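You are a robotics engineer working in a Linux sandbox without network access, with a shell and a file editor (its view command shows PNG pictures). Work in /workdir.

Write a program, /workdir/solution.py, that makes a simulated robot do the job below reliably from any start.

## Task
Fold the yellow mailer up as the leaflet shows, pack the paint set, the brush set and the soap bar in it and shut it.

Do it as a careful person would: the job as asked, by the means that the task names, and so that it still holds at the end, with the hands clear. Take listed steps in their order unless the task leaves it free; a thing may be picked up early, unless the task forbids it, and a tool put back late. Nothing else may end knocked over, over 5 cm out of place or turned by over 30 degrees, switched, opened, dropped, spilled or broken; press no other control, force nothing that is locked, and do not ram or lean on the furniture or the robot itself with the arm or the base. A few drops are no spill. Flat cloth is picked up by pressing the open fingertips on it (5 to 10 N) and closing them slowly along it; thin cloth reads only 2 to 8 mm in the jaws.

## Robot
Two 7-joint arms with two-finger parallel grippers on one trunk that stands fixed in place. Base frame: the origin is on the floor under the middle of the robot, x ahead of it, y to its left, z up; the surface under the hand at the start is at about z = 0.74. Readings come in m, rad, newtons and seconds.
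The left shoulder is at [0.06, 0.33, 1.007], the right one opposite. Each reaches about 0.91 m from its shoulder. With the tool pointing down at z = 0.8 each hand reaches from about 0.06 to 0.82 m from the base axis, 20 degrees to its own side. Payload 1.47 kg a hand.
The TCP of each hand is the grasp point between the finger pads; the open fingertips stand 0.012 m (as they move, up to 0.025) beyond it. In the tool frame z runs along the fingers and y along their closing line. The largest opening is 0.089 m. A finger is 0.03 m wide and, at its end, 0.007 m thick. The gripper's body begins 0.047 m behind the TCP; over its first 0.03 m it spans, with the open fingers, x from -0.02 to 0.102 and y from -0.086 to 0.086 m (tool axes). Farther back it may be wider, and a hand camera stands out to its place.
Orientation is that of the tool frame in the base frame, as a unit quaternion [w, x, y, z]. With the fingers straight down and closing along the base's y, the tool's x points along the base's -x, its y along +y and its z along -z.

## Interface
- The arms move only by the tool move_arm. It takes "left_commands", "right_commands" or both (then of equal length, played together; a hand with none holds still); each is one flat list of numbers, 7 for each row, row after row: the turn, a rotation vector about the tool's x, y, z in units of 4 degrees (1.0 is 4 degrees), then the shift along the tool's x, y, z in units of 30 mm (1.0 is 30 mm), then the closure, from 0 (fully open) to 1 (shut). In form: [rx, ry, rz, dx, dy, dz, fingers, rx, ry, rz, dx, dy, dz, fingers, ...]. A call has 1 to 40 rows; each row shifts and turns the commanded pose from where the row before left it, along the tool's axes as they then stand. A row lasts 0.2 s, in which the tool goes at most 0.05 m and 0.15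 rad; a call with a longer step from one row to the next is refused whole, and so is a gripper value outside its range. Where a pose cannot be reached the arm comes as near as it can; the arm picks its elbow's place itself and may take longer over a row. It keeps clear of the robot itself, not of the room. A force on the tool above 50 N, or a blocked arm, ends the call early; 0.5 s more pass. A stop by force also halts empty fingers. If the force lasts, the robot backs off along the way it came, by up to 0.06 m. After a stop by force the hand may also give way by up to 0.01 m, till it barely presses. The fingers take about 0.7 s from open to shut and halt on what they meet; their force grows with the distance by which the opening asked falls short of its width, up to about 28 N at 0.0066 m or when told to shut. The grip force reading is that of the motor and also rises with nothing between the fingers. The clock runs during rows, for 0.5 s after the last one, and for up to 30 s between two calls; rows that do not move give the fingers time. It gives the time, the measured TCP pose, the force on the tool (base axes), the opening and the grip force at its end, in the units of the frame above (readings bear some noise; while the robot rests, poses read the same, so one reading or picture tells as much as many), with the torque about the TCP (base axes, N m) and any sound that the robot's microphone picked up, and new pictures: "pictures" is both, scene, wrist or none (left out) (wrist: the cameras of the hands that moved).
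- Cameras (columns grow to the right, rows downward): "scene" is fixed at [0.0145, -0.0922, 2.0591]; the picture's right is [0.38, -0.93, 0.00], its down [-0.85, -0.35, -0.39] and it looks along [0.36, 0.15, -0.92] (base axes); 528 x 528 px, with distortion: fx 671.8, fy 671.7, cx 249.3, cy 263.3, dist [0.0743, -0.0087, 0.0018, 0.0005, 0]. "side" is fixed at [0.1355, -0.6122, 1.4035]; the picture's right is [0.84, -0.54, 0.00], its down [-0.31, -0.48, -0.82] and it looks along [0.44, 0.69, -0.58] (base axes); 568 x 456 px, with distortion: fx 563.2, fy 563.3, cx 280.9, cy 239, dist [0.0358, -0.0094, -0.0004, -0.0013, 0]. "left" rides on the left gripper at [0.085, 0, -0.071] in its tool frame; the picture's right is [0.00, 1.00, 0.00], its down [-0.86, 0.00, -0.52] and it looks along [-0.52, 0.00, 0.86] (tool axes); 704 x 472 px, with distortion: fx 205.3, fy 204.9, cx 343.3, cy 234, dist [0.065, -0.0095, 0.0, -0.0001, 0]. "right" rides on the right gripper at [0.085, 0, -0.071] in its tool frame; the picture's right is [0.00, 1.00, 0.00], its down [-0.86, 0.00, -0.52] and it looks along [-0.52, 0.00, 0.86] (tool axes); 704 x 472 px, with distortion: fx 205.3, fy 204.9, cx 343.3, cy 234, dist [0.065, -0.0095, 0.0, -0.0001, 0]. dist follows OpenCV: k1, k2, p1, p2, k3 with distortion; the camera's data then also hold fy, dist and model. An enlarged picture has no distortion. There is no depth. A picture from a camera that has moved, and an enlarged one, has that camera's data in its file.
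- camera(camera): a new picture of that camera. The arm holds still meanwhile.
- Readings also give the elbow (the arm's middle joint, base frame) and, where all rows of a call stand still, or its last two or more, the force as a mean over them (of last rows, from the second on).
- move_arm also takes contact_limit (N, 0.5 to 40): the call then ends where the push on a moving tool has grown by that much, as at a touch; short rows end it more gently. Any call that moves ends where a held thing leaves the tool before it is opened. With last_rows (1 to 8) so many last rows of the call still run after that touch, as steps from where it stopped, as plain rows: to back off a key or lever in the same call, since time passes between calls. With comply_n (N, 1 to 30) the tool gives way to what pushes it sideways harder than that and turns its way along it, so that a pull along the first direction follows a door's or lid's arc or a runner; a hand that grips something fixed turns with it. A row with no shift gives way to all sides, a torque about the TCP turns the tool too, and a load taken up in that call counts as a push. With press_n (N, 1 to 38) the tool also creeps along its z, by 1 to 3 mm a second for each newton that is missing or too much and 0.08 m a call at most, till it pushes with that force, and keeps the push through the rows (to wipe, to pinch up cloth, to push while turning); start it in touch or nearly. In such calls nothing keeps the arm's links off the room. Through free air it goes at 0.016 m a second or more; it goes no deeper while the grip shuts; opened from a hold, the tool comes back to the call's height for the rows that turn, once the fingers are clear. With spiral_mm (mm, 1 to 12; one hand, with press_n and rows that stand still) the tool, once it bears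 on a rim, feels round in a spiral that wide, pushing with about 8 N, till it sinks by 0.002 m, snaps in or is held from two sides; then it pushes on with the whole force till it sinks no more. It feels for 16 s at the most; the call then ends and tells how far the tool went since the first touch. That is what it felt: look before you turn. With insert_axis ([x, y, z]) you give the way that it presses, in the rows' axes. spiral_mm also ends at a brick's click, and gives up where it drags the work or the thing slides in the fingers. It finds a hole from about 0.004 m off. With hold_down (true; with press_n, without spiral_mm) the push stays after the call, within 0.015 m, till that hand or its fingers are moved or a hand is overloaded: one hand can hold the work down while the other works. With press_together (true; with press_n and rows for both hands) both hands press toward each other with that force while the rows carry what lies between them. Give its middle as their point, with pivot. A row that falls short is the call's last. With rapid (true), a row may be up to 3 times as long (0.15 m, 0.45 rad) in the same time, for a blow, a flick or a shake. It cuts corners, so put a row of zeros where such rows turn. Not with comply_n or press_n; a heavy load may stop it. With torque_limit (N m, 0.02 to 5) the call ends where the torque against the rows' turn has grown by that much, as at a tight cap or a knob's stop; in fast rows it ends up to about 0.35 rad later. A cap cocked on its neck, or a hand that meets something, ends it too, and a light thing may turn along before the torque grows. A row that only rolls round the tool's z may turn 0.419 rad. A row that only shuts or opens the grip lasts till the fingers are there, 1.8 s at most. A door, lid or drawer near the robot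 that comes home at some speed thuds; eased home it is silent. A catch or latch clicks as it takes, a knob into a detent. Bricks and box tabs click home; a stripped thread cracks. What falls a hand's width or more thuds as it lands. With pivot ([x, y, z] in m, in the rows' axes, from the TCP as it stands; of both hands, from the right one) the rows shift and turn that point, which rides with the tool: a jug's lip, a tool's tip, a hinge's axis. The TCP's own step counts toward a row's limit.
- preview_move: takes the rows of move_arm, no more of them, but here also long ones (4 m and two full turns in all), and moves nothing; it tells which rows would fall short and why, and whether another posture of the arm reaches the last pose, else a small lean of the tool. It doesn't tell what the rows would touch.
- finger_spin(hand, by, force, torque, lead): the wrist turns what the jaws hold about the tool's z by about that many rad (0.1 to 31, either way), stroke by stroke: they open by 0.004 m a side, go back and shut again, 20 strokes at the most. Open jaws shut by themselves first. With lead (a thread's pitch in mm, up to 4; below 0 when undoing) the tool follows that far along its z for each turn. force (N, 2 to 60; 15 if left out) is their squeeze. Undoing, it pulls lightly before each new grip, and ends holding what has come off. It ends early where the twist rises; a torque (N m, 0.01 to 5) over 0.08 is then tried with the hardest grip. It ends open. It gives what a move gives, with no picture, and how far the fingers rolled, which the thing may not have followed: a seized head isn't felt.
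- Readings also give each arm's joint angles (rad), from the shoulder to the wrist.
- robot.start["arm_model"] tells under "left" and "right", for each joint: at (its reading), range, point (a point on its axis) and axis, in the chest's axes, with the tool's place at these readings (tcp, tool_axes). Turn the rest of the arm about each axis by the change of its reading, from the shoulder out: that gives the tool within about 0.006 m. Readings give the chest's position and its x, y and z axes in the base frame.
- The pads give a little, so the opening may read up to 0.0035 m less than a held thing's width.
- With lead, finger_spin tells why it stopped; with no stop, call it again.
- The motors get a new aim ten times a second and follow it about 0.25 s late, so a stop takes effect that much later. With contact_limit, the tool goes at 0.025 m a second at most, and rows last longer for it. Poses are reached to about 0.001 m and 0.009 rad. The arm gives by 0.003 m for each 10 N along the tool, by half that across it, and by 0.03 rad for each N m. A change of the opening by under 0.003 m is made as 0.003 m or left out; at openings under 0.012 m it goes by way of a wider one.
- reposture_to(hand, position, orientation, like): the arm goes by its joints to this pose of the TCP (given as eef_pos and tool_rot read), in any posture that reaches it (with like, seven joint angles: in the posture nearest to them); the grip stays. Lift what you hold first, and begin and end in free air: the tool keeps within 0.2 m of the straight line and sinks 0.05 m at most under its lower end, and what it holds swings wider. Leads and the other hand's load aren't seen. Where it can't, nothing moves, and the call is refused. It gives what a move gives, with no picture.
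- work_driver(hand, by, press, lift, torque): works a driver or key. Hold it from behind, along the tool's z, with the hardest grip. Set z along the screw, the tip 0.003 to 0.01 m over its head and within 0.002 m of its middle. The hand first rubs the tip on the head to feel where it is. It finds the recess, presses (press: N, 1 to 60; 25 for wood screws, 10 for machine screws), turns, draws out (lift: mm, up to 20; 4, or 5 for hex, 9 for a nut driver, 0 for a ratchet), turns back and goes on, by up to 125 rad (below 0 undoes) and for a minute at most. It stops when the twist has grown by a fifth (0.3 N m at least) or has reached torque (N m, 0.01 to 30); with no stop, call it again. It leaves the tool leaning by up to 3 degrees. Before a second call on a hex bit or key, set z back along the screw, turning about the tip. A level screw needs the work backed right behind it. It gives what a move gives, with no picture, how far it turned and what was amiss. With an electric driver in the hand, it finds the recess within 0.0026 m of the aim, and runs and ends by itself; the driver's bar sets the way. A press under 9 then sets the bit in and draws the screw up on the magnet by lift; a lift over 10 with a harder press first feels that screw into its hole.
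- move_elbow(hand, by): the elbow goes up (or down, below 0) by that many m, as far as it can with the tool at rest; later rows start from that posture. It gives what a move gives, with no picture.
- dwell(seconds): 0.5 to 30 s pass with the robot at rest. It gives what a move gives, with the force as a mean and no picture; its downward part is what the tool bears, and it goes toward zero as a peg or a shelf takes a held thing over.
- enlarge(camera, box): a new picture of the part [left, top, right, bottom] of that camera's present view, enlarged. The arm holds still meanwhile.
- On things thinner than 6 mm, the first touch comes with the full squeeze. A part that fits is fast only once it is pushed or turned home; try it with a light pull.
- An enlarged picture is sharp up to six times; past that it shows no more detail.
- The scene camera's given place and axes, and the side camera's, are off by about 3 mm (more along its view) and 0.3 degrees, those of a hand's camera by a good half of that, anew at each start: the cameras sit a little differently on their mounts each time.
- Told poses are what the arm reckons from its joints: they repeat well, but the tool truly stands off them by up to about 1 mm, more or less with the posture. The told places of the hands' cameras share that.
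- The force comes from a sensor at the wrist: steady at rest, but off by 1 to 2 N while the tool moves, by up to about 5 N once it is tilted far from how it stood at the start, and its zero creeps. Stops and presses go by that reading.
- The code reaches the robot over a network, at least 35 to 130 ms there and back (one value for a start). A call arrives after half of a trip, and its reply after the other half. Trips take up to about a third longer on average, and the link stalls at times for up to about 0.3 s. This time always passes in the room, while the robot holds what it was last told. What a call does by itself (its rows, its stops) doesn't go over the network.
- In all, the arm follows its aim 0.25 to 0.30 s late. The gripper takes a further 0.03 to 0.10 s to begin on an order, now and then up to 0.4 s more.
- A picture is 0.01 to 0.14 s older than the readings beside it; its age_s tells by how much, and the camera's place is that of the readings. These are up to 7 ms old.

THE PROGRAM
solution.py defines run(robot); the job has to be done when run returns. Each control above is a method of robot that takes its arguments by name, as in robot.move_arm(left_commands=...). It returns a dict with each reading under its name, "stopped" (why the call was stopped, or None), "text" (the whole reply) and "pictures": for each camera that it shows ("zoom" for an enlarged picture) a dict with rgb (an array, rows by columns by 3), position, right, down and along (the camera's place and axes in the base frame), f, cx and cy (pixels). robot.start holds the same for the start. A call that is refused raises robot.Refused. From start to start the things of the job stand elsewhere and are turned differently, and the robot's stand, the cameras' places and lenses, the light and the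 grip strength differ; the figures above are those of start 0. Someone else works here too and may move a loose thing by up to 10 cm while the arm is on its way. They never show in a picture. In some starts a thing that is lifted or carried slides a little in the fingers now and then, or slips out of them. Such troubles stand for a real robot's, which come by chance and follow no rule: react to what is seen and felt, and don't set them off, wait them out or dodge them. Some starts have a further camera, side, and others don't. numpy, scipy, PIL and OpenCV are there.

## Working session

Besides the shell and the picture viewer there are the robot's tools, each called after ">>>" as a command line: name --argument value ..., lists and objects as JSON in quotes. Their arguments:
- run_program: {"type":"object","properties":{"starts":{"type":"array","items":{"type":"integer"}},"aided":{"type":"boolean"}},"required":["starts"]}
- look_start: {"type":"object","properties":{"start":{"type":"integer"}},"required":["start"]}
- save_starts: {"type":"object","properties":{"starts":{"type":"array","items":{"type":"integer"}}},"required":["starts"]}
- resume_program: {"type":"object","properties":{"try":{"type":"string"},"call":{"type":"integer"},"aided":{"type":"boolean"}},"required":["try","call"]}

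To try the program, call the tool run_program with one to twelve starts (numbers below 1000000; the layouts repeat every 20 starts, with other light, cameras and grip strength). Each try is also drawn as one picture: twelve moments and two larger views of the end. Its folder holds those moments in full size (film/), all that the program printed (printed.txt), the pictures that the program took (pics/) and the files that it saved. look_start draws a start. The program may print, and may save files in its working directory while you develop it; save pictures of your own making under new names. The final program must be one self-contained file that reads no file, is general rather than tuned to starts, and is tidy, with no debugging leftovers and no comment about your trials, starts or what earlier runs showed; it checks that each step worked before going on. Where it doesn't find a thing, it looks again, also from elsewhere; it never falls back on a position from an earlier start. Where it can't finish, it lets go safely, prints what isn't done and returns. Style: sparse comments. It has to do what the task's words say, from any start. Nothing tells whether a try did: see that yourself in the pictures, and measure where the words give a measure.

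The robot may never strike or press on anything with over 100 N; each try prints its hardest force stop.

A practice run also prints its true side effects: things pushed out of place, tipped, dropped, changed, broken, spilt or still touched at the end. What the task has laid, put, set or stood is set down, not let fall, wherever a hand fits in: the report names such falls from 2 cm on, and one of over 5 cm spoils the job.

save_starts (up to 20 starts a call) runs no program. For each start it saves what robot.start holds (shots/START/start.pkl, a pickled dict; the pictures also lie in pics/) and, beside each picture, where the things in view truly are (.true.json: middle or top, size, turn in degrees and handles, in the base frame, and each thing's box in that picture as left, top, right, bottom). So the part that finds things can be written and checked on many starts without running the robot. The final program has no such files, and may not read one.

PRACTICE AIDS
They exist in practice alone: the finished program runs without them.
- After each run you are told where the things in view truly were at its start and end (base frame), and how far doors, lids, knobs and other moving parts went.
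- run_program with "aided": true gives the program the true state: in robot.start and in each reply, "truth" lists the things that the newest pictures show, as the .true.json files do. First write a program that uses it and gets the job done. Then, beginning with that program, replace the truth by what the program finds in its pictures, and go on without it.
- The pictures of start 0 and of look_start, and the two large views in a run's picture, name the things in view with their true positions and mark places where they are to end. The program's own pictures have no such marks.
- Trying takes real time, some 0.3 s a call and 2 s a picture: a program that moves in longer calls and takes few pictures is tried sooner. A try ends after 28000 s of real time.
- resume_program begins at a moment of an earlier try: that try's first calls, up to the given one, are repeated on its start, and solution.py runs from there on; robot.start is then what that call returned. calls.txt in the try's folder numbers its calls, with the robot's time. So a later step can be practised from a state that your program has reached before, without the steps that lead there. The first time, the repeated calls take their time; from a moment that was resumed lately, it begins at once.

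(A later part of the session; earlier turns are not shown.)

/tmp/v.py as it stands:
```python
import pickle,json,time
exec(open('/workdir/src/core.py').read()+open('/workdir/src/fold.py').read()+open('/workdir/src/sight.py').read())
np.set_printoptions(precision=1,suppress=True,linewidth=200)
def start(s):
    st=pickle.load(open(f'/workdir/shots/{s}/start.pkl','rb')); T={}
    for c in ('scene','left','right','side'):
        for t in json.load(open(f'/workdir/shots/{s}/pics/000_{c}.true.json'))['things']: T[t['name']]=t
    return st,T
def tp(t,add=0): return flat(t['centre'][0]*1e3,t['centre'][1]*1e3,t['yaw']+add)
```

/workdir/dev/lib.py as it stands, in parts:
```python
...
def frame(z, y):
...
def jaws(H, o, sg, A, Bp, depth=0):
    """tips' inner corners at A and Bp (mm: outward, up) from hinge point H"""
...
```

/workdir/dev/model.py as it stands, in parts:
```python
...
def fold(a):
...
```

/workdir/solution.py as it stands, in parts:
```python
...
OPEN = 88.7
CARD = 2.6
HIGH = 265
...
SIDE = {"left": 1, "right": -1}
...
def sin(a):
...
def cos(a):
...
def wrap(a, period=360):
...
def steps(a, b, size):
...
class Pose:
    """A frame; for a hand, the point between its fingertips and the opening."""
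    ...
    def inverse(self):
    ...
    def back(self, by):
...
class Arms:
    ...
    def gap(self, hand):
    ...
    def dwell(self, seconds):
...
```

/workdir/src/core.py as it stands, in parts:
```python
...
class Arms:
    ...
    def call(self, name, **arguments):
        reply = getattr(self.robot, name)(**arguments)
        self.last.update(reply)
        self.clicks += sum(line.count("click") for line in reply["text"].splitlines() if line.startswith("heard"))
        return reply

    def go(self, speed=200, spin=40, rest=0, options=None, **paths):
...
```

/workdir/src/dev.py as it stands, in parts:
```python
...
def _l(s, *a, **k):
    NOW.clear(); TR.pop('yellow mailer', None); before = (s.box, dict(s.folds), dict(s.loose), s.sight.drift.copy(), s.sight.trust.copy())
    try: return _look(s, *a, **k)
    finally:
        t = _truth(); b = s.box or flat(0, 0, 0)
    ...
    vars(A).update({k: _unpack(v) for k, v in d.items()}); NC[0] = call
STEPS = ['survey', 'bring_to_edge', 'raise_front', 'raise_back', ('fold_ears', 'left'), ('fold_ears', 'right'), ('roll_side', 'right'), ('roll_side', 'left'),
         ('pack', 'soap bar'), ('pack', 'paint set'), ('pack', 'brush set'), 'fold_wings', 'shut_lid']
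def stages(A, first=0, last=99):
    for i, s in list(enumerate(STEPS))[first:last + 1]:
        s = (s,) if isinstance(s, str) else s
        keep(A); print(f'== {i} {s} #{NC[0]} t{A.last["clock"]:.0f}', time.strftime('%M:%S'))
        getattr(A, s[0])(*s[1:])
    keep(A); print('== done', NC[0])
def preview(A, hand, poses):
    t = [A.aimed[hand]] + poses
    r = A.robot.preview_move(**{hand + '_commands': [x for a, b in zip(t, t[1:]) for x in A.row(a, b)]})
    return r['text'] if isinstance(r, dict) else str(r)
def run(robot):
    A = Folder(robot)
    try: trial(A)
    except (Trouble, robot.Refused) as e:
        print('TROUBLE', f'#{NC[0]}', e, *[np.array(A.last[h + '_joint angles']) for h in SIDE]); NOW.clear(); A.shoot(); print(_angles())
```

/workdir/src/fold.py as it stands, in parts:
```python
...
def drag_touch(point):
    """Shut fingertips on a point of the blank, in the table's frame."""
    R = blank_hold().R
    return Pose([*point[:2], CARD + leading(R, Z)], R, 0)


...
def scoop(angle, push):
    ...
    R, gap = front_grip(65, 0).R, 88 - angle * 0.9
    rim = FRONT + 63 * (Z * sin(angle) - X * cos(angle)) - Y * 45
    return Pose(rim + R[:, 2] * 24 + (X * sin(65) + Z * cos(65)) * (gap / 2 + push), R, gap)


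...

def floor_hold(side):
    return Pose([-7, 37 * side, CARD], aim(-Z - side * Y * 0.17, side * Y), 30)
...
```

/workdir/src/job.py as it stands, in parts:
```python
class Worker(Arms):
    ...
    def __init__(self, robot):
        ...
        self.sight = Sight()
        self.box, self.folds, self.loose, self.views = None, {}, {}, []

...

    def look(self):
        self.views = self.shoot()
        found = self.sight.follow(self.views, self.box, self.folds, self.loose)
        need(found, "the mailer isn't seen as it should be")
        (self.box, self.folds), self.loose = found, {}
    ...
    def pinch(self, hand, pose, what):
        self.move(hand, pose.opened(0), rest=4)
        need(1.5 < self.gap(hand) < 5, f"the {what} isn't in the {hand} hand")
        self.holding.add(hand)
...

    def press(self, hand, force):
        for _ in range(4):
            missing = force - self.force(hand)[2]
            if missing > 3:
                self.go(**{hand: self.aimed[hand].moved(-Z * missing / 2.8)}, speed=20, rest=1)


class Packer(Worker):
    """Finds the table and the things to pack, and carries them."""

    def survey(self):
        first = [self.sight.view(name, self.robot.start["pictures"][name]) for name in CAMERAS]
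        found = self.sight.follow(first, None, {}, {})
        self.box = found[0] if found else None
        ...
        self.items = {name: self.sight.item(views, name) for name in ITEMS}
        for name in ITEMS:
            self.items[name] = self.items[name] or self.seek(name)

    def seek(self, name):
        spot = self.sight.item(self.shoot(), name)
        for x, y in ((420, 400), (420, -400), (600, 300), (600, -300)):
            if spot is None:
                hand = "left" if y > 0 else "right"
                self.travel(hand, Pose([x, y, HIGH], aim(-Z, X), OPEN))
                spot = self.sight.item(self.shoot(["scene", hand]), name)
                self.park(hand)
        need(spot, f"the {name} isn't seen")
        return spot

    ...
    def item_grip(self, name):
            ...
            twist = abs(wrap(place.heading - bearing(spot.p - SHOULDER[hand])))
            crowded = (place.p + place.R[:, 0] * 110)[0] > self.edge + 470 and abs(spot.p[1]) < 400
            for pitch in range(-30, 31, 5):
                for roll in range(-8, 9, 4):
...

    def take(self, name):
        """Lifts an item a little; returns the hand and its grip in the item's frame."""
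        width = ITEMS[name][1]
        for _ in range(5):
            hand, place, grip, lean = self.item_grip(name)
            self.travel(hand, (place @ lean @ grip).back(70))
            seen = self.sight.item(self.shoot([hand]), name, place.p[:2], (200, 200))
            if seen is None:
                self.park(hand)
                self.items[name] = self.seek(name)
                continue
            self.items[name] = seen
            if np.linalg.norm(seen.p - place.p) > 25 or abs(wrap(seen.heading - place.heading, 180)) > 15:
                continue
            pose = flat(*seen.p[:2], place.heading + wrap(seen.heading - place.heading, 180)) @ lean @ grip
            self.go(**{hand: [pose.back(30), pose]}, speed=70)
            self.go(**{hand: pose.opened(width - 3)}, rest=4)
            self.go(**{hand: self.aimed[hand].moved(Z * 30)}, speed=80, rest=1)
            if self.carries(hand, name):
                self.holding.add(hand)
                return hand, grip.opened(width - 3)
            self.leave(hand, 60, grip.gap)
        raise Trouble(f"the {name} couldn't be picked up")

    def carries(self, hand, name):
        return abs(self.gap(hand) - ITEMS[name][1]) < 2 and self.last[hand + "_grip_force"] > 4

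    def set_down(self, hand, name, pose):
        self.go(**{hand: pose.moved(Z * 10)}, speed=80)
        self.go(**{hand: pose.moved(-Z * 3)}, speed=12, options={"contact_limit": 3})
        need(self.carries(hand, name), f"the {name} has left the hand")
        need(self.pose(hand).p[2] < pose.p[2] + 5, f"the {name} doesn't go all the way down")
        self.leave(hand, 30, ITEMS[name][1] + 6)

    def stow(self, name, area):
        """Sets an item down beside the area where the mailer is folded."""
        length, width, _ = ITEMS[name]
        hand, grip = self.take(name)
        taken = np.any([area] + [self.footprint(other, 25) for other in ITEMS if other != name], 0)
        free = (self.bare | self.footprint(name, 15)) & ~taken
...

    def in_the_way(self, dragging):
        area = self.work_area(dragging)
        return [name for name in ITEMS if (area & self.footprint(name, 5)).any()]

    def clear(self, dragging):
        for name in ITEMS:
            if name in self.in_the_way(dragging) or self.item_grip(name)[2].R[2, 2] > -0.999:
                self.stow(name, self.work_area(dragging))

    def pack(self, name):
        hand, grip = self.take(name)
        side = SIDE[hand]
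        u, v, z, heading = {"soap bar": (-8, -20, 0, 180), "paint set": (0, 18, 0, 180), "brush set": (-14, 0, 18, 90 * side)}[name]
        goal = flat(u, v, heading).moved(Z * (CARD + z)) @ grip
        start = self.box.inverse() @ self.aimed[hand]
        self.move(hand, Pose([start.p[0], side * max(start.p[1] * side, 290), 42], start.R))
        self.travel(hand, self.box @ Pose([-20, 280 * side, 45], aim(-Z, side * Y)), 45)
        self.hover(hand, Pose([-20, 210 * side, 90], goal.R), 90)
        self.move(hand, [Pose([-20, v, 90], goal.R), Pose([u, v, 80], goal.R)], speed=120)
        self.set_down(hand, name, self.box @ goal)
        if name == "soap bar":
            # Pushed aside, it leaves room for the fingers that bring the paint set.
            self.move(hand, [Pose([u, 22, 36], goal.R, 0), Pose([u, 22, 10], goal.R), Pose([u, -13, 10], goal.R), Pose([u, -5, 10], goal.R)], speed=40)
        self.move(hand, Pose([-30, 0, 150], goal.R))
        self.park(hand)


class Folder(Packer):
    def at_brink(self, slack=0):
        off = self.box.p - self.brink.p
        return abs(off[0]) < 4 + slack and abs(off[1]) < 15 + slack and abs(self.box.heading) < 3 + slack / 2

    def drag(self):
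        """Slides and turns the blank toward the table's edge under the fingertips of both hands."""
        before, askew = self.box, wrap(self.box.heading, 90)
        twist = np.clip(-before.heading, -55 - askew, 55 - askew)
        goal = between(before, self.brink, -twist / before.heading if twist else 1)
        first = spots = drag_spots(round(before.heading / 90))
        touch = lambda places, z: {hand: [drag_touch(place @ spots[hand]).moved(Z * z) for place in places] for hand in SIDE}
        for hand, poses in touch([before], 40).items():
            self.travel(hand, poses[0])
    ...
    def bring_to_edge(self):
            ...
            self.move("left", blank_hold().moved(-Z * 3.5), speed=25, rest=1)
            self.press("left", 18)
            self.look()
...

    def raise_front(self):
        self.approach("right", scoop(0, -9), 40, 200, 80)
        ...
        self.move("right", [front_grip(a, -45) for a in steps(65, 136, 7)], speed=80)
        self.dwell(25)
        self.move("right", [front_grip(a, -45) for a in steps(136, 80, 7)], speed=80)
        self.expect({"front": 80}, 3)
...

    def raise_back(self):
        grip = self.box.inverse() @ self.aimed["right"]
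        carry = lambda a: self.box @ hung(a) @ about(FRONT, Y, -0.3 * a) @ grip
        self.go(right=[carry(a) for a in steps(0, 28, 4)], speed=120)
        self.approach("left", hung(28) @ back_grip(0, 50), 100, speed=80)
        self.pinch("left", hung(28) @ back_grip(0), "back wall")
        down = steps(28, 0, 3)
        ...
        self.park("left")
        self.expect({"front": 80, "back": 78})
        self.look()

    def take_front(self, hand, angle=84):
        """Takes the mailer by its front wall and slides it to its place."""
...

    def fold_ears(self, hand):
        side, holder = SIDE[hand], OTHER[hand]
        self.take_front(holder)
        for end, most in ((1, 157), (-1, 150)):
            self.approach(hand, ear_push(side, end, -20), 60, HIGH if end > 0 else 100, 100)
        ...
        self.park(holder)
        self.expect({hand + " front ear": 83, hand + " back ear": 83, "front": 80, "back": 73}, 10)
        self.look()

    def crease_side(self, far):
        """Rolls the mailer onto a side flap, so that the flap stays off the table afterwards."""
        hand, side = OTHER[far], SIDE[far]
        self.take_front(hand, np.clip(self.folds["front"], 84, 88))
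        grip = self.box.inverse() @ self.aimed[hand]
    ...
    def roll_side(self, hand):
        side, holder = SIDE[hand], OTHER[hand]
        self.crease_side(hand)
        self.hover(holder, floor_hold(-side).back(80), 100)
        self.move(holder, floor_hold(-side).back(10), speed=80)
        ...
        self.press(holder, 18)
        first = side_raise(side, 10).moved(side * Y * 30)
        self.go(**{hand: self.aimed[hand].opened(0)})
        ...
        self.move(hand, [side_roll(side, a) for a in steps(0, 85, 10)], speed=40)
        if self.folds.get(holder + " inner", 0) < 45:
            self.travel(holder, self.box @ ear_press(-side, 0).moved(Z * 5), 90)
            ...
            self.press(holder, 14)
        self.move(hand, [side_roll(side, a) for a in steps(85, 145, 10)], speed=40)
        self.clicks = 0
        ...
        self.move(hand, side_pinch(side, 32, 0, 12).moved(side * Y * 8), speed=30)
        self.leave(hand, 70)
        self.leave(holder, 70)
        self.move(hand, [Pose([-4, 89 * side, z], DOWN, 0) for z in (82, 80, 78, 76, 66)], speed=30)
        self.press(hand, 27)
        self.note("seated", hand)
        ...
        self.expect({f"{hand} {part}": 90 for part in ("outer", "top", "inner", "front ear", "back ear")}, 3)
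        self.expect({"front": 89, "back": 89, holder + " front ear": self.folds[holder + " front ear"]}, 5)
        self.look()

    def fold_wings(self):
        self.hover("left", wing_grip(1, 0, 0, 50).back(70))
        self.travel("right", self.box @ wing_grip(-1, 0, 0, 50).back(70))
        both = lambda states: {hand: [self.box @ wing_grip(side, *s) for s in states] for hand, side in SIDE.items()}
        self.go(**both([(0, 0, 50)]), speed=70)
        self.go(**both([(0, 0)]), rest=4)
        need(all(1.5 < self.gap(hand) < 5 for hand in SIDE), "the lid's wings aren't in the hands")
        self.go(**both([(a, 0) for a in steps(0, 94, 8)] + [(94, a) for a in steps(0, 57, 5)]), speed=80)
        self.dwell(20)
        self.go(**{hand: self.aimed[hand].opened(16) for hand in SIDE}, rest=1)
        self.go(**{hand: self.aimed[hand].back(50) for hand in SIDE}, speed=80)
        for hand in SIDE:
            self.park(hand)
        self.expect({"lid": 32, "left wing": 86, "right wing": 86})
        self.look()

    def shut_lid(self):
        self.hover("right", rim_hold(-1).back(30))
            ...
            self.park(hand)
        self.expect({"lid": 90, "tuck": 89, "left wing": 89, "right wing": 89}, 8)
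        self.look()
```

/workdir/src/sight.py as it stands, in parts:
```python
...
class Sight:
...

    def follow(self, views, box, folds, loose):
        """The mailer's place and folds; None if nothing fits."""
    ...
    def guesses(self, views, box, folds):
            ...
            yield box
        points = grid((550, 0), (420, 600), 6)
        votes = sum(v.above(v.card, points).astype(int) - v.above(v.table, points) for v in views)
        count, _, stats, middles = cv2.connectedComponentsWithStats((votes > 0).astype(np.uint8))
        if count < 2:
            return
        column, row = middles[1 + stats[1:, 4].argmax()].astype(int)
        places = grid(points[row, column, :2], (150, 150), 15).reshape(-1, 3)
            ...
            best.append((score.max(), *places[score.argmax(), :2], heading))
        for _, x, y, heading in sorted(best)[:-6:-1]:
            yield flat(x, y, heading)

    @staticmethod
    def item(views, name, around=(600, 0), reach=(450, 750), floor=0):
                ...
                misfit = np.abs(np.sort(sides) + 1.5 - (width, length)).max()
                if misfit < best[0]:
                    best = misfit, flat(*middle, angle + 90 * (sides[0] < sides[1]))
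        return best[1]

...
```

```bash
cd /workdir && python3 - <<'E'
p='src/core.py'; s=open(p).read()
s=s.replace('''        reply = getattr(self.robot, name)(**arguments)
''','''        try:
            reply = getattr(self.robot, name)(**arguments)
        except self.robot.Refused as refusal:
            raise Trouble(str(refusal))
''')
open(p,'w').write(s)

p='src/fold.py'; s=open(p).read()
s=s.replace("    R = blank_hold().R\n","    R = aim(X * np.clip((point[0] - 480) / 600, -0.25, 0.4) - Z, X)\n")
open(p,'w').write(s)

p='src/sight.py'; s=open(p).read()
a=s.index('    def follow(self'); b=s.index('        points = grid((550, 0), (420, 600), 6)')
s=s[:a]+'''    def follow(self, views, box, options, loose):
        """The mailer's place and folds, given where it last stood and the sets of folds it may have; None if nothing fits."""
        loose = {name: loose.get(name, 2) for name in self.mailer.panels if name != "floor"}
        best = (0,)
        for places in (lambda folds: [box] if box else [], lambda folds: self.guesses(views, folds)):
            for folds in options:
                for place in places(folds):
                    share, found, drift, normal = self.fit(views, place, folds, loose, (16, 8, 5, 3, 2, 1.5, 1.5))
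                    faces = found[0] @ self.mailer.faces(found[1])
                    score = share - np.mean([view.above(view.table, faces) for view in views])
                    self.correct(views, self.drift)
                    best = max(best, (score, found, drift, normal), key=lambda fit: fit[0])
            self.share = best[0]
            if best[0] > 0.75:
                _, found, self.drift, normal = best
                self.trust = np.linalg.inv(np.linalg.inv(normal)[:18, :18])
                self.correct(views, self.drift)
                return found
        return None

    def guesses(self, views, folds):
        """The places at which the mailer would best cover the largest yellow patch."""
'''+s[b:]
s=s.replace('''        if count < 2:
            return
''','''        if count < 2:
            return []
''')
s=s.replace('''        for _, x, y, heading in sorted(best)[:-6:-1]:
            yield flat(x, y, heading)
''','''        return [flat(*place[1:]) for place in sorted(best)[-4:]]
''')
open(p,'w').write(s)

p='src/job.py'; s=open(p).read()
s=s.replace('''    def look(self):
        self.views = self.shoot()
        found = self.sight.follow(self.views, self.box, self.folds, self.loose)
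''','''    def look(self, options=({},)):
        """Finds the mailer; the options are other ways in which it may be folded."""
        self.views = self.shoot()
        loose = {**self.loose, **{name: 12 for folds in options for name in folds}}
        found = self.sight.follow(self.views, self.box, [{**self.folds, **folds} for folds in options], loose)
''')
s=s.replace("self.sight.follow(first, None, {}, {})","self.sight.follow(first, None, [{}], {})")
s=s.replace('''    def press(self, hand, force):
        for _ in range(4):
            missing = force - self.force(hand)[2]
            if missing > 3:
                self.go(**{hand: self.aimed[hand].moved(-Z * missing / 2.8)}, speed=20, rest=1)
''','''    def press(self, hand, force, pull=None):
        """Presses down; with pull, it also draws toward the robot with that force."""
        for _ in range(4):
            felt = self.force(hand)
            missing = vec(0 if pull is None else pull - felt[0], 0, max(0, force - felt[2]))
            if np.linalg.norm(missing) > 3:
                self.go(**{hand: self.aimed[hand].moved(-missing / (2, 2, 2.8))}, speed=20, rest=1)
''')
s=s.replace('''        self.move(hand, pose.opened(0), rest=4)
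        need(1.5''','''        self.move(hand, pose.opened(0), rest=4)
        need(1.5''')
s=s.replace('self.press("left", 18)','self.press("left", 18, 2)')
open(p,'w').write(s)
E
sed -n '/def look/,/def move/p' src/job.py | head -5
```

```text
    def look(self, options=({},)):
        """Finds the mailer; the options are other ways in which it may be folded."""
        self.views = self.shoot()
        loose = {**self.loose, **{name: 12 for folds in options for name in folds}}
        found = self.sight.follow(self.views, self.box, [{**self.folds, **folds} for folds in options], loose)
```

```bash
cd /workdir && python3 - <<'E'
p='src/job.py'; s=open(p).read()
def sub(a,b,new):
    global s
    i=s.index(a); j=s.index(b,i) if b else len(s); s=s[:i]+new+s[j:]
def rep(a,b):
    global s
    assert s.count(a)==1,(a,s.count(a)); s=s.replace(a,b)

rep('''self.box, self.folds, self.loose, self.views = None, {}, {}, []''','''self.box, self.loose, self.views = None, {}, []
        self.folds = dict.fromkeys(self.sight.mailer.panels, 0)''')
rep("self.sight.follow(first, None, [{}], {})","self.sight.follow(first, None, [self.folds], {})")
rep('''

class Packer(Worker):''','''
    def let_go(self):
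        """Frees the hands after a mishap: what is carried is set down, and the hand that holds the mailer down leaves last."""
        for hand in sorted(SIDE, key=lambda hand: self.force(hand)[2]):
            carrying = hand in self.holding and self.gap(hand) > 20 and self.last[hand + "_grip_force"] > 4
            self.holding.discard(hand)
            with suppress(Trouble):
                if carrying:
                    self.go(**{hand: self.aimed[hand].moved(-Z * self.aimed[hand].p[2])}, speed=25, options={"contact_limit": 3})
                if self.aimed[hand].p[2] < HIGH - 20:
                    self.leave(hand, 50, min(OPEN, self.gap(hand) + 16) if self.gap(hand) > 1 else None)
        for hand in SIDE:
            with suppress(Trouble):
                self.park(hand)

    def attempt(self, step, arguments, options):
        """Does a step; after a mishap it looks at what has become of the mailer and tries again."""
        for tries in range(5):
            try:
                if tries:
                    self.look([{}] + options)
                getattr(self, step)(*arguments)
                return True
            except Trouble as trouble:
                print(f"{step.replace('_', ' ')}: {trouble}")
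                self.let_go()
        return False


class Packer(Worker):''')
rep('''        for name in ITEMS:
            self.items[name] = self.items[name] or self.seek(name)
''','''        for name in ITEMS:
            self.items[name] = self.items[name] or self.seek(name)

    def inside(self, place):
        return (np.abs(self.box.inverse() @ place.p)[:2] < (62, 93)).all()

    def check_items(self):
        """Takes the items' places from the last look; one that lies outside the mailer counts as not packed."""
        for name in ITEMS:
            seen = self.sight.item(self.views, name)
            if seen and (name in self.items or not self.inside(seen)):
                self.items[name] = seen
''')
rep('''            crowded = (place.p + place.R[:, 0] * 110)[0] > self.edge + 470 and abs(spot.p[1]) < 400
''','''            camera = place @ (X * 110)
            crowded = camera[0] > self.edge + 470 and abs(camera[1]) < 400 or self.inside(spot) and camera[0] > self.box.p[0] + 30
''')
sub('    def take(self, name)','    def carries','''    def take(self, name):
        """Lifts an item a little; returns the hand and its grip in the item's frame."""
        width = ITEMS[name][1]
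        for _ in range(5):
            hand, place, grip, lean = self.item_grip(name)
            self.travel(hand, (place @ lean @ grip).back(70))
            seen = self.sight.item(self.shoot([hand]), name, place.p[:2], (200, 200))
            if seen is None:
                self.park(hand)
                self.items[name] = self.seek(name)
                continue
            self.items[name] = seen
            if np.linalg.norm(seen.p - place.p) > 25 or abs(wrap(seen.heading - place.heading, 180)) > 15:
                continue
            pose = flat(*seen.p[:2], place.heading + wrap(seen.heading - place.heading, 180)) @ lean @ grip
            self.go(**{hand: pose.back(28)}, speed=70)
            if not self.go(**{hand: pose}, speed=25, options={"contact_limit": 8}):
                self.go(**{hand: pose.opened(width - 3)}, rest=4)
                self.go(**{hand: self.aimed[hand].moved(Z * 30)}, speed=80, rest=1)
                if self.carries(hand, name):
                    self.holding.add(hand)
                    return hand, grip.opened(width - 3)
            self.note("missed", hand)
            self.leave(hand, 60, grip.gap)
        raise Trouble(f"the {name} couldn't be picked up")

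''')
sub('    def set_down','    def stow','''    def set_down(self, hand, name, pose):
        self.go(**{hand: pose.moved(Z * 12)}, speed=80)
        for force in (3, 6):
            self.go(**{hand: pose.moved(-Z * 3)}, speed=12, options={"contact_limit": force})
            need(self.carries(hand, name), f"the {name} has left the hand")
            if self.pose(hand).p[2] < pose.p[2] + 4:
                break
        need(self.pose(hand).p[2] < pose.p[2] + 9, f"the {name} doesn't go all the way down")
        self.note("down " + name, hand)
        self.leave(hand, 30, ITEMS[name][1] + 6)

''')
rep("for other in ITEMS if other != name","for other in self.items if other != name")
sub('    def in_the_way','class Folder','''    def in_the_way(self, dragging):
        area = self.work_area(dragging)
        return [name for name in self.items if (area & self.footprint(name, 5)).any()]

    def too_far(self, name):
        return self.item_grip(name)[2].R[2, 2] > -0.999

    def clear(self, dragging=False):
        self.check_items()
        for name in self.items:
            if name in self.in_the_way(dragging) or self.too_far(name):
                self.stow(name, self.work_area(dragging))

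    def pack(self, name):
        self.check_items()
        if name not in self.items:
            return
        if self.too_far(name):
            self.stow(name, self.work_area(False))
        hand, grip = self.take(name)
        side = SIDE[hand]
        u, v, z, heading = {"soap bar": (-8, -20, 0, 180), "paint set": (0, 18, 0, 180), "brush set": (-14, 0, 18, 90 * side)}[name]
        start = self.box.inverse() @ self.aimed[hand]
        if self.inside(self.aimed[hand]):
            heading = start.heading + wrap(heading - start.heading, 180)
        place = flat(u, v, heading).moved(Z * (CARD + z))
        R = (place @ grip).R
        if not self.inside(self.aimed[hand]):
            self.move(hand, Pose([start.p[0], side * max(start.p[1] * side, 290), 42], start.R))
            self.travel(hand, self.box @ Pose([-20, 280 * side, 45], aim(-Z, side * Y)), 45)
            self.hover(hand, Pose([-20, 215 * side, 45], R), 45)
            grip = self.grip_seen(hand, name, grip)
            self.move(hand, [Pose([-20, 190 * side, 90], R), Pose([u - 10, v, 90], R), (place @ grip).moved(Z * (68 - z))], speed=120)
        self.set_down(hand, name, self.box @ place @ grip)
        del self.items[name]
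        if name == "soap bar":
            # Pushed aside, it leaves room for the fingers that bring the paint set.
            self.move(hand, [Pose([u, 22, 36], R, 0), Pose([u, 22, 10], R), Pose([u, -13, 10], R), Pose([u, -5, 10], R)], speed=40)
        self.move(hand, Pose([-30, 0, 150], R))
        self.park(hand)
        self.look()
        self.check_items()
        need(name not in self.items, f"the {name} lies outside the mailer")

    def grip_seen(self, hand, name, grip):
        """The grip, corrected by how far the item has slid along the jaws."""
        held = self.pose(hand) @ grip.inverse()
        seen = self.sight.item([view for view in self.views if view.name == hand], name, held.p[:2], (120, 120), held.p[2])
        slid = (held.inverse() @ seen.p)[0] if seen else 0
        self.note(f"slid {seen and held.inverse() @ seen.p} true {TR.get(name) and held.inverse() @ (vec(*TR[name]['centre']) * 1e3 - Z * 740)}")
        return grip.moved(-X * slid)


''')
sub('    def raise_front','        self.dwell(25)','''    def scoop_front(self):
        self.bring_to_edge()
        self.approach("right", scoop(0, -9), 40, 200, 80)
        self.move("right", scoop(0, 2), speed=25)
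        self.move("right", [scoop(a, 2 if a <= 30 else 1) for a in steps(0, 65, 5)], speed=40)
        self.note("scooped", *SIDE)
        self.move("right", [front_grip(65, -42, gap=8), front_grip(65, -42)], speed=30, rest=2)
        self.leave("left", 40)
        self.pinch("right", front_grip(65, -42), "front wall")
        self.park("left")

    def raise_front(self):
        angle = max(65, self.folds["front"])
        if angle > 65:
            self.take_front("right", angle, self.box, 0)
        else:
            self.scoop_front()
        self.box = (self.midway if self.midway.p[0] < 450 else self.brink).moved(Z * 1.5)
        self.move("right", front_grip(angle, -42), speed=80)
        self.move("right", [front_grip(a, -42) for a in steps(angle, 136, 7)], speed=80)
''')
rep("[front_grip(a, -45) for a in steps(136, 80, 7)]","[front_grip(a, -42) for a in steps(136, 80, 7)]")
rep('''    def raise_back(self):
''','''    def raise_back(self):
        if "right" not in self.holding:
            if self.folds["back"] > 68:
                return
            self.take_front("right", 80, self.midway, 0)
''')
rep('''        self.expect({"front": 80, "back": 78})
        self.look()
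''','''        self.expect({"front": 80, "back": 78})
        self.look()
        need(self.folds["back"] > 68, "the back wall doesn't stay up")
''')
sub('    def take_front','    def fold_ears','''    def take_front(self, hand, angle, place, lean=12):
        """Takes the mailer by its front wall and slides it to a place."""
        side = SIDE[hand]
        grip = front_grip(angle, 42 * side, lean=lean, gap=40, side=side)
        self.hover(hand, grip.back(60))
        self.move(hand, grip, speed=120)
        self.pinch(hand, grip, "front wall")
        self.box = place
        self.move(hand, grip.opened(0), speed=80)

''')
rep("        self.take_front(holder)\n","        self.clear()\n        self.take_front(holder, 84, self.bench)\n")
rep('''"back": 73}, 10)
        self.look()
''','''"back": 73}, 10)
        self.look()
        need(min(self.folds[f"{hand} {end} ear"] for end in ("front", "back")) > 68, f"the {hand} ears don't stay in")
''')
rep('np.clip(self.folds["front"], 84, 88))','np.clip(self.folds["front"], 84, 88), self.bench)')
sub('        self.crease_side(hand)','        self.hover(holder, floor_hold','''        rolled = self.folds[hand + " top"] + self.folds[hand + " inner"] > 70
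        self.clear()
        if self.folds[hand + " outer"] < 15:
            self.crease_side(hand)
''')
sub('        first = side_raise(side, 10)','        if self.folds.get(holder','''        first = side_jaws(side, (-25, 85), 30, 88) if rolled else side_raise(side, 10).moved(side * Y * 30)
        self.go(**{hand: self.aimed[hand].opened(first.gap)})
        self.reposture(hand, self.box @ first.moved(Z * 150 + side * Y * 30), [-1.6, 1.3, 1.2, 2.45, -0.7, 0.7, -2.9])
        self.move(hand, first.moved(Z * 25))
        if rolled:
            self.move(hand, [first, side_roll(side, 105)], speed=40)
        else:
            self.move(hand, [first] + [side_raise(side, a) for a in np.arange(10, 91, 10)], speed=70)
            self.move(hand, [side_roll(side, a) for a in steps(0, 85, 10)], speed=40)
''')
rep('self.folds.get(holder + " inner", 0) < 45','self.folds[holder + " inner"] < 45')
rep("for a in steps(85, 145, 10)]","for a in steps(105 if rolled else 85, 145, 10)]")
rep('''        self.leave(hand, 70)
        self.leave(holder, 70)
''','''        self.leave(hand, 70)
        need(self.clicks, f"the {hand} wall's tabs don't catch")
        self.leave(holder, 70)
''')
rep('''self.folds[holder + " front ear"]}, 5)
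        self.look()
''','''self.folds[holder + " front ear"]}, 5)
        self.look([{}, side_wall(hand, 50, 50, 64)])
        need(self.folds[hand + " outer"] > 80, f"the {hand} wall has sprung open")
''')
sub('    def fold_wings','        self.dwell(20)','''    def fold_wings(self):
        lid = self.folds["lid"]
        grips = {hand: wing_grip(side, self.folds[hand + " wing"], lid, 50) for hand, side in SIDE.items()}
        self.travel("right", self.box @ grips["right"].back(70))
        self.hover("left", grips["left"].back(70))
        self.move("right", grips["right"].back(70))
        self.go(**{hand: self.box @ grip for hand, grip in grips.items()}, speed=70)
        self.go(**{hand: self.aimed[hand].opened(0) for hand in SIDE}, rest=4)
        need(all(1.5 < self.gap(hand) < 5 for hand in SIDE), "the lid's wings aren't in the hands")
        states = lambda wing: [(wing + (94 - wing) * t, lid) for t in steps(0, 1, 0.085)] + [(94, a) for a in steps(lid, 57, 5)]
        self.go(**{hand: [self.box @ wing_grip(side, *s) for s in states(self.folds[hand + " wing"])] for hand, side in SIDE.items()}, speed=80)
''')
rep('''"right wing": 86})
        self.look()
''','''"right wing": 86})
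        self.look()
        need(min(self.folds[hand + " wing"] for hand in SIDE) > 75, "the lid's wings aren't in the mailer")
''')
rep('''"right wing": 89}, 8)
        self.look()''','''"right wing": 89}, 8)
        self.look([{}, {"lid": 60, "tuck": 60}, {"lid": 80, "tuck": 60}])
        need(self.folds["lid"] > 86, "the lid doesn't stay shut")''')
open(p,'w').write(s)

p='src/fold.py'; s=open(p).read()
rep("Z * sin(angle) - X * cos(angle)) - Y * 45","Z * sin(angle) - X * cos(angle)) - Y * 42")
rep('''def floor_hold(side):''','''def side_wall(hand, *angles):
    return {f"{hand} {part}": angle for part, angle in zip(("outer", "top", "inner"), angles)}


def floor_hold(side):''')
open(p,'w').write(s)

open('src/main.py','w').write('''

def plan():
    """The steps: what each one does, its method and arguments, and the folds that a mishap in it may leave."""
    yield "find the mailer and the things to pack", "survey", (), []
    yield "raise the front wall", "raise_front", (), [{"front": a} for a in (0, 45, 80)]
    yield "raise the back wall", "raise_back", (), [{"back": a} for a in (0, 40, 78)]
    for hand in ("left", "right"):
        ears = [{hand + " back ear": back, hand + " front ear": front} for back, front in ((0, 0), (45, 0), (83, 0), (83, 45), (83, 83))]
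        yield f"fold the {hand} ears in", "fold_ears", (hand,), ears
    for hand in ("right", "left"):
        walls = [side_wall(hand, *angles) for angles in ((0, 0, 0), (27, 0, 0), (50, 20, 20), (50, 50, 64), (90, 90, 88))]
        yield f"roll the {hand} wall over and lock it", "roll_side", (hand,), walls
    for name in ITEMS:
        yield f"pack the {name}", "pack", (name,), []
    wings = [{"lid": lid, "left wing": wing, "right wing": wing} for lid, wing in ((0, 0), (0, 45), (30, 50), (32, 86))]
    yield "fold the lid's wings in", "fold_wings", (), wings
    yield "tuck the lid in", "shut_lid", (), [{"lid": lid, "tuck": tuck} for lid, tuck in ((32, 0), (32, 55), (60, 60), (90, 89))]


def run(robot):
    folder = Folder(robot)
    todo = list(plan())
    while todo and folder.attempt(*todo[0][1:]):
        todo.pop(0)
    print("Not done: " + "; ".join(step[0] for step in todo) if todo else "The mailer is packed and shut.")
''')

p='src/dev.py'; s=open(p).read()
sub("STEPS = [","def preview",'''def stages(A, first=0, last=99):
    for i, s in list(enumerate(plan()))[first:last + 1]:
        keep(A); print(f'== {i} {s[1:3]} #{NC[0]} t{A.last["clock"]:.0f}', time.strftime('%M:%S'))
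        if not A.attempt(*s[1:]): return print('Not done', s[0], NC[0])
    keep(A); print('== done', NC[0], 'mishaps', MISHAPS)
MISHAPS = []
_let = Worker.let_go
def _lg(s):
    import sys
    e = sys.exc_info()[1]; MISHAPS.append(f'#{NC[0]} {str(e)[:50]}'); print('  MISHAP', f'#{NC[0]}', *[f'{h[0]} {s.pose(h).p} g{s.gap(h):.1f} F{s.force(h)} {np.array(s.last[h + "_joint angles"])}' for h in SIDE])
    NOW.clear(); s.shoot(); print('   truly', _angles(), *[f"{n} {vec(*TR[n]['centre']) * 1e3 - Z * 740}" for n in ITEMS if n in TR]); keep(s)
    _let(s)
Worker.let_go = _lg
''')
rep("_look(s, *a, **k)\n    finally","_look(s, *a, **k)\n    finally")
open(p,'w').write(s)
E
sed -i 's#src/job.py src/dev.py#src/job.py src/main.py src/dev.py#' mk
echo "def trial(A): stages(A)" | ./mk; python3 -m pyflakes solution.py 2>/dev/null | head
cat > /tmp/t.py <<'E'
exec(open('/tmp/v.py').read())
import glob
for f in sorted(glob.glob('/workdir/runs/051_start6/look_*.pkl'))[::3]+['/workdir/runs/051_start6/look_402.pkl','/workdir/runs/051_start6/look_250.pkl']:
    d=pickle.load(open(f,'rb')); S=Sight(); S.drift,S.trust,S.cloth=d['drift'],d['trust'],d['cloth']
    V=[S.view(n,p) for n,p in d['pictures'].items()]; b=d['box'] and flat(*d['box'][0][:2],d['box'][1])
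    t=time.time(); r=S.follow(V,b,[d['folds']],d['loose']); t1=time.time()-t
    t=time.time(); it={n:S.item(V,n) for n in ITEMS}; 
    print(f[-7:],round(S.share,2),round(t1,1),round(time.time()-t,1),{n[:4]:i and i.p[:2].round().tolist() for n,i in it.items()})
    if '402' in f or '250' in f:
        for o in ([{"lid":60,"tuck":60},{"lid":80,"tuck":60},{"lid":90,"tuck":89}] if '402' in f else [side_wall('right',50,50,64),side_wall('right',90,90,90)]):
            S.drift,S.trust=d['drift'],d['trust']; r=S.follow(V,b,[{**d['folds'],**o}],{**d['loose'],**dict.fromkeys(o,12)}); print('   ',o,round(S.share,3),r and {k:round(r[1][k]) for k in o})
E
python3 /tmp/t.py
```

```text
005.pkl 0.96 0.4 1.2 {'soap': [386.0, 187.0], 'pain': [523.0, 216.0], 'brus': None}
047.pkl 0.98 0.3 0.9 {'soap': [526.0, 414.0], 'pain': [407.0, 414.0], 'brus': [481.0, -540.0]}
067.pkl 0.93 0.3 0.8 {'soap': None, 'pain': None, 'brus': [481.0, -540.0]}
085.pkl 0.96 0.3 0.9 {'soap': None, 'pain': None, 'brus': [482.0, -542.0]}
103.pkl 0.97 0.3 1.0 {'soap': None, 'pain': None, 'brus': [482.0, -542.0]}
133.pkl 0.97 0.3 1.0 {'soap': [526.0, 414.0], 'pain': [408.0, 415.0], 'brus': [483.0, -541.0]}
176.pkl 0.96 0.3 0.8 {'soap': [526.0, 414.0], 'pain': [407.0, 414.0], 'brus': None}
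203.pkl 0.94 0.3 1.0 {'soap': [166.0, 501.0], 'pain': None, 'brus': [480.0, -551.0]}
254.pkl 0.97 0.3 1.1 {'soap': [526.0, 415.0], 'pain': [407.0, 414.0], 'brus': [482.0, -541.0]}
306.pkl 0.96 0.3 1.0 {'soap': [165.0, 497.0], 'pain': [407.0, 414.0], 'brus': None}
358.pkl 0.96 0.3 1.0 {'soap': None, 'pain': None, 'brus': [517.0, 7.0]}
402.pkl 0.93 0.3 1.0 {'soap': None, 'pain': None, 'brus': None}
    {'lid': 60, 'tuck': 60} 0.747 None
    {'lid': 80, 'tuck': 60} 0.705 None
    {'lid': 90, 'tuck': 89} 0.929 {'lid': 90, 'tuck': 89}
402.pkl 0.93 0.3 1.0 {'soap': None, 'pain': None, 'brus': None}
    {'lid': 60, 'tuck': 60} 0.747 None
    {'lid': 80, 'tuck': 60} 0.705 None
    {'lid': 90, 'tuck': 89} 0.929 {'lid': 90, 'tuck': 89}
250.pkl 0.94 0.3 1.4 {'soap': [526.0, 414.0], 'pain': [407.0, 414.0], 'brus': None}
    {'right outer': 50, 'right top': 50, 'right inner': 64} 0.814 {'right outer': 50, 'right top': 50, 'right inner': 64}
    {'right outer': 90, 'right top': 90, 'right inner': 90} 0.942 {'right outer': 93, 'right top': 90, 'right inner': 90}
```

```bash
cd /workdir && python3 - <<'E'
p='src/sight.py'; s=open(p).read()
old=s[s.index("                if misfit < best[0]:"):s.index("        return best[1]")]
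new='''                place = flat(*middle, angle + 90 * (sides[0] < sides[1]))
                ring = place @ [((length / 2 + 25) * cos(a), (width / 2 + 25) * sin(a), floor) for a in range(0, 360, 15)]
                if misfit < best[0] and view.above(view.table | view.card, ring).mean() > 0.35:
                    best = misfit, place
'''
s=s.replace(old,new); open(p,'w').write(s)
E
python3 /tmp/t.py | grep soap; cat > /tmp/t2.py <<'E'
exec(open('/tmp/v.py').read())
for s in range(20):
    st,T=start(s); S=Sight(); V=[S.view(n,st['pictures'][n]) for n in CAMERAS]
    r=S.follow(V,None,[{}],{}); t=tp(T['yellow mailer'],90) if 'yellow mailer' in T else None
    print(s,round(S.share,2),r and t and round(apart(r[0],t),1),[(lambda i:i and n in T and round(np.linalg.norm(i.p-tp(T[n]).p)))(S.item(V,n)) for n in ITEMS])
E
python3 /tmp/t2.py; echo "def trial(A): stages(A)" | ./mk
```

```text
005.pkl 0.96 0.4 1.2 {'soap': [386.0, 187.0], 'pain': [523.0, 216.0], 'brus': None}
047.pkl 0.98 0.3 1.2 {'soap': [526.0, 414.0], 'pain': [407.0, 414.0], 'brus': [481.0, -540.0]}
067.pkl 0.93 0.4 1.2 {'soap': None, 'pain': None, 'brus': [481.0, -540.0]}
085.pkl 0.96 0.4 1.2 {'soap': None, 'pain': None, 'brus': [482.0, -542.0]}
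103.pkl 0.97 0.3 1.0 {'soap': None, 'pain': None, 'brus': [482.0, -542.0]}
133.pkl 0.97 0.4 1.1 {'soap': [526.0, 414.0], 'pain': [408.0, 415.0], 'brus': [483.0, -541.0]}
176.pkl 0.96 0.4 1.2 {'soap': [526.0, 414.0], 'pain': [407.0, 414.0], 'brus': None}
203.pkl 0.94 0.4 1.3 {'soap': None, 'pain': None, 'brus': [480.0, -551.0]}
254.pkl 0.97 0.4 1.4 {'soap': [526.0, 415.0], 'pain': [407.0, 414.0], 'brus': [482.0, -541.0]}
306.pkl 0.96 0.4 1.5 {'soap': None, 'pain': [407.0, 414.0], 'brus': None}
358.pkl 0.96 0.4 1.4 {'soap': None, 'pain': None, 'brus': [517.0, 7.0]}
402.pkl 0.93 0.4 1.4 {'soap': None, 'pain': None, 'brus': None}
402.pkl 0.93 0.3 1.5 {'soap': None, 'pain': None, 'brus': None}
250.pkl 0.94 0.3 1.0 {'soap': [526.0, 414.0], 'pain': [407.0, 414.0], 'brus': None}
0 0.99 4.5 [2, 2, 3]
1 0.99 1.8 [4, 5, 2]
2 0.98 2.8 [3, 2, 4]
3 0.99 3.0 [5, 4, 4]
4 0.98 2.8 [3, 2, 4]
5 0.99 2.4 [4, 1, 5]
6 0.99 1.7 [5, 5, 1]
7 0.99 1.5 [2, 3, 4]
8 0.98 1.3 [0, 3, 4]
9 0.98 2.3 [5, 3, 3]
10 0.98 2.4 [2, 4, 3]
11 0.98 2.3 [4, 6, 2]
12 0.99 2.6 [1, 2, 6]
13 0.98 3.2 [3, 2, 5]
14 0.99 0.5 [3, 1, 1]
15 0.96 5.1 [4, 5, 5]
16 0.99 1.9 [1, 1, 2]
17 0.99 1.4 [2, 2, 4]
18 0.98 3.1 [2, 2, 2]
19 0.98 2.9 [5, 6, 3]
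```

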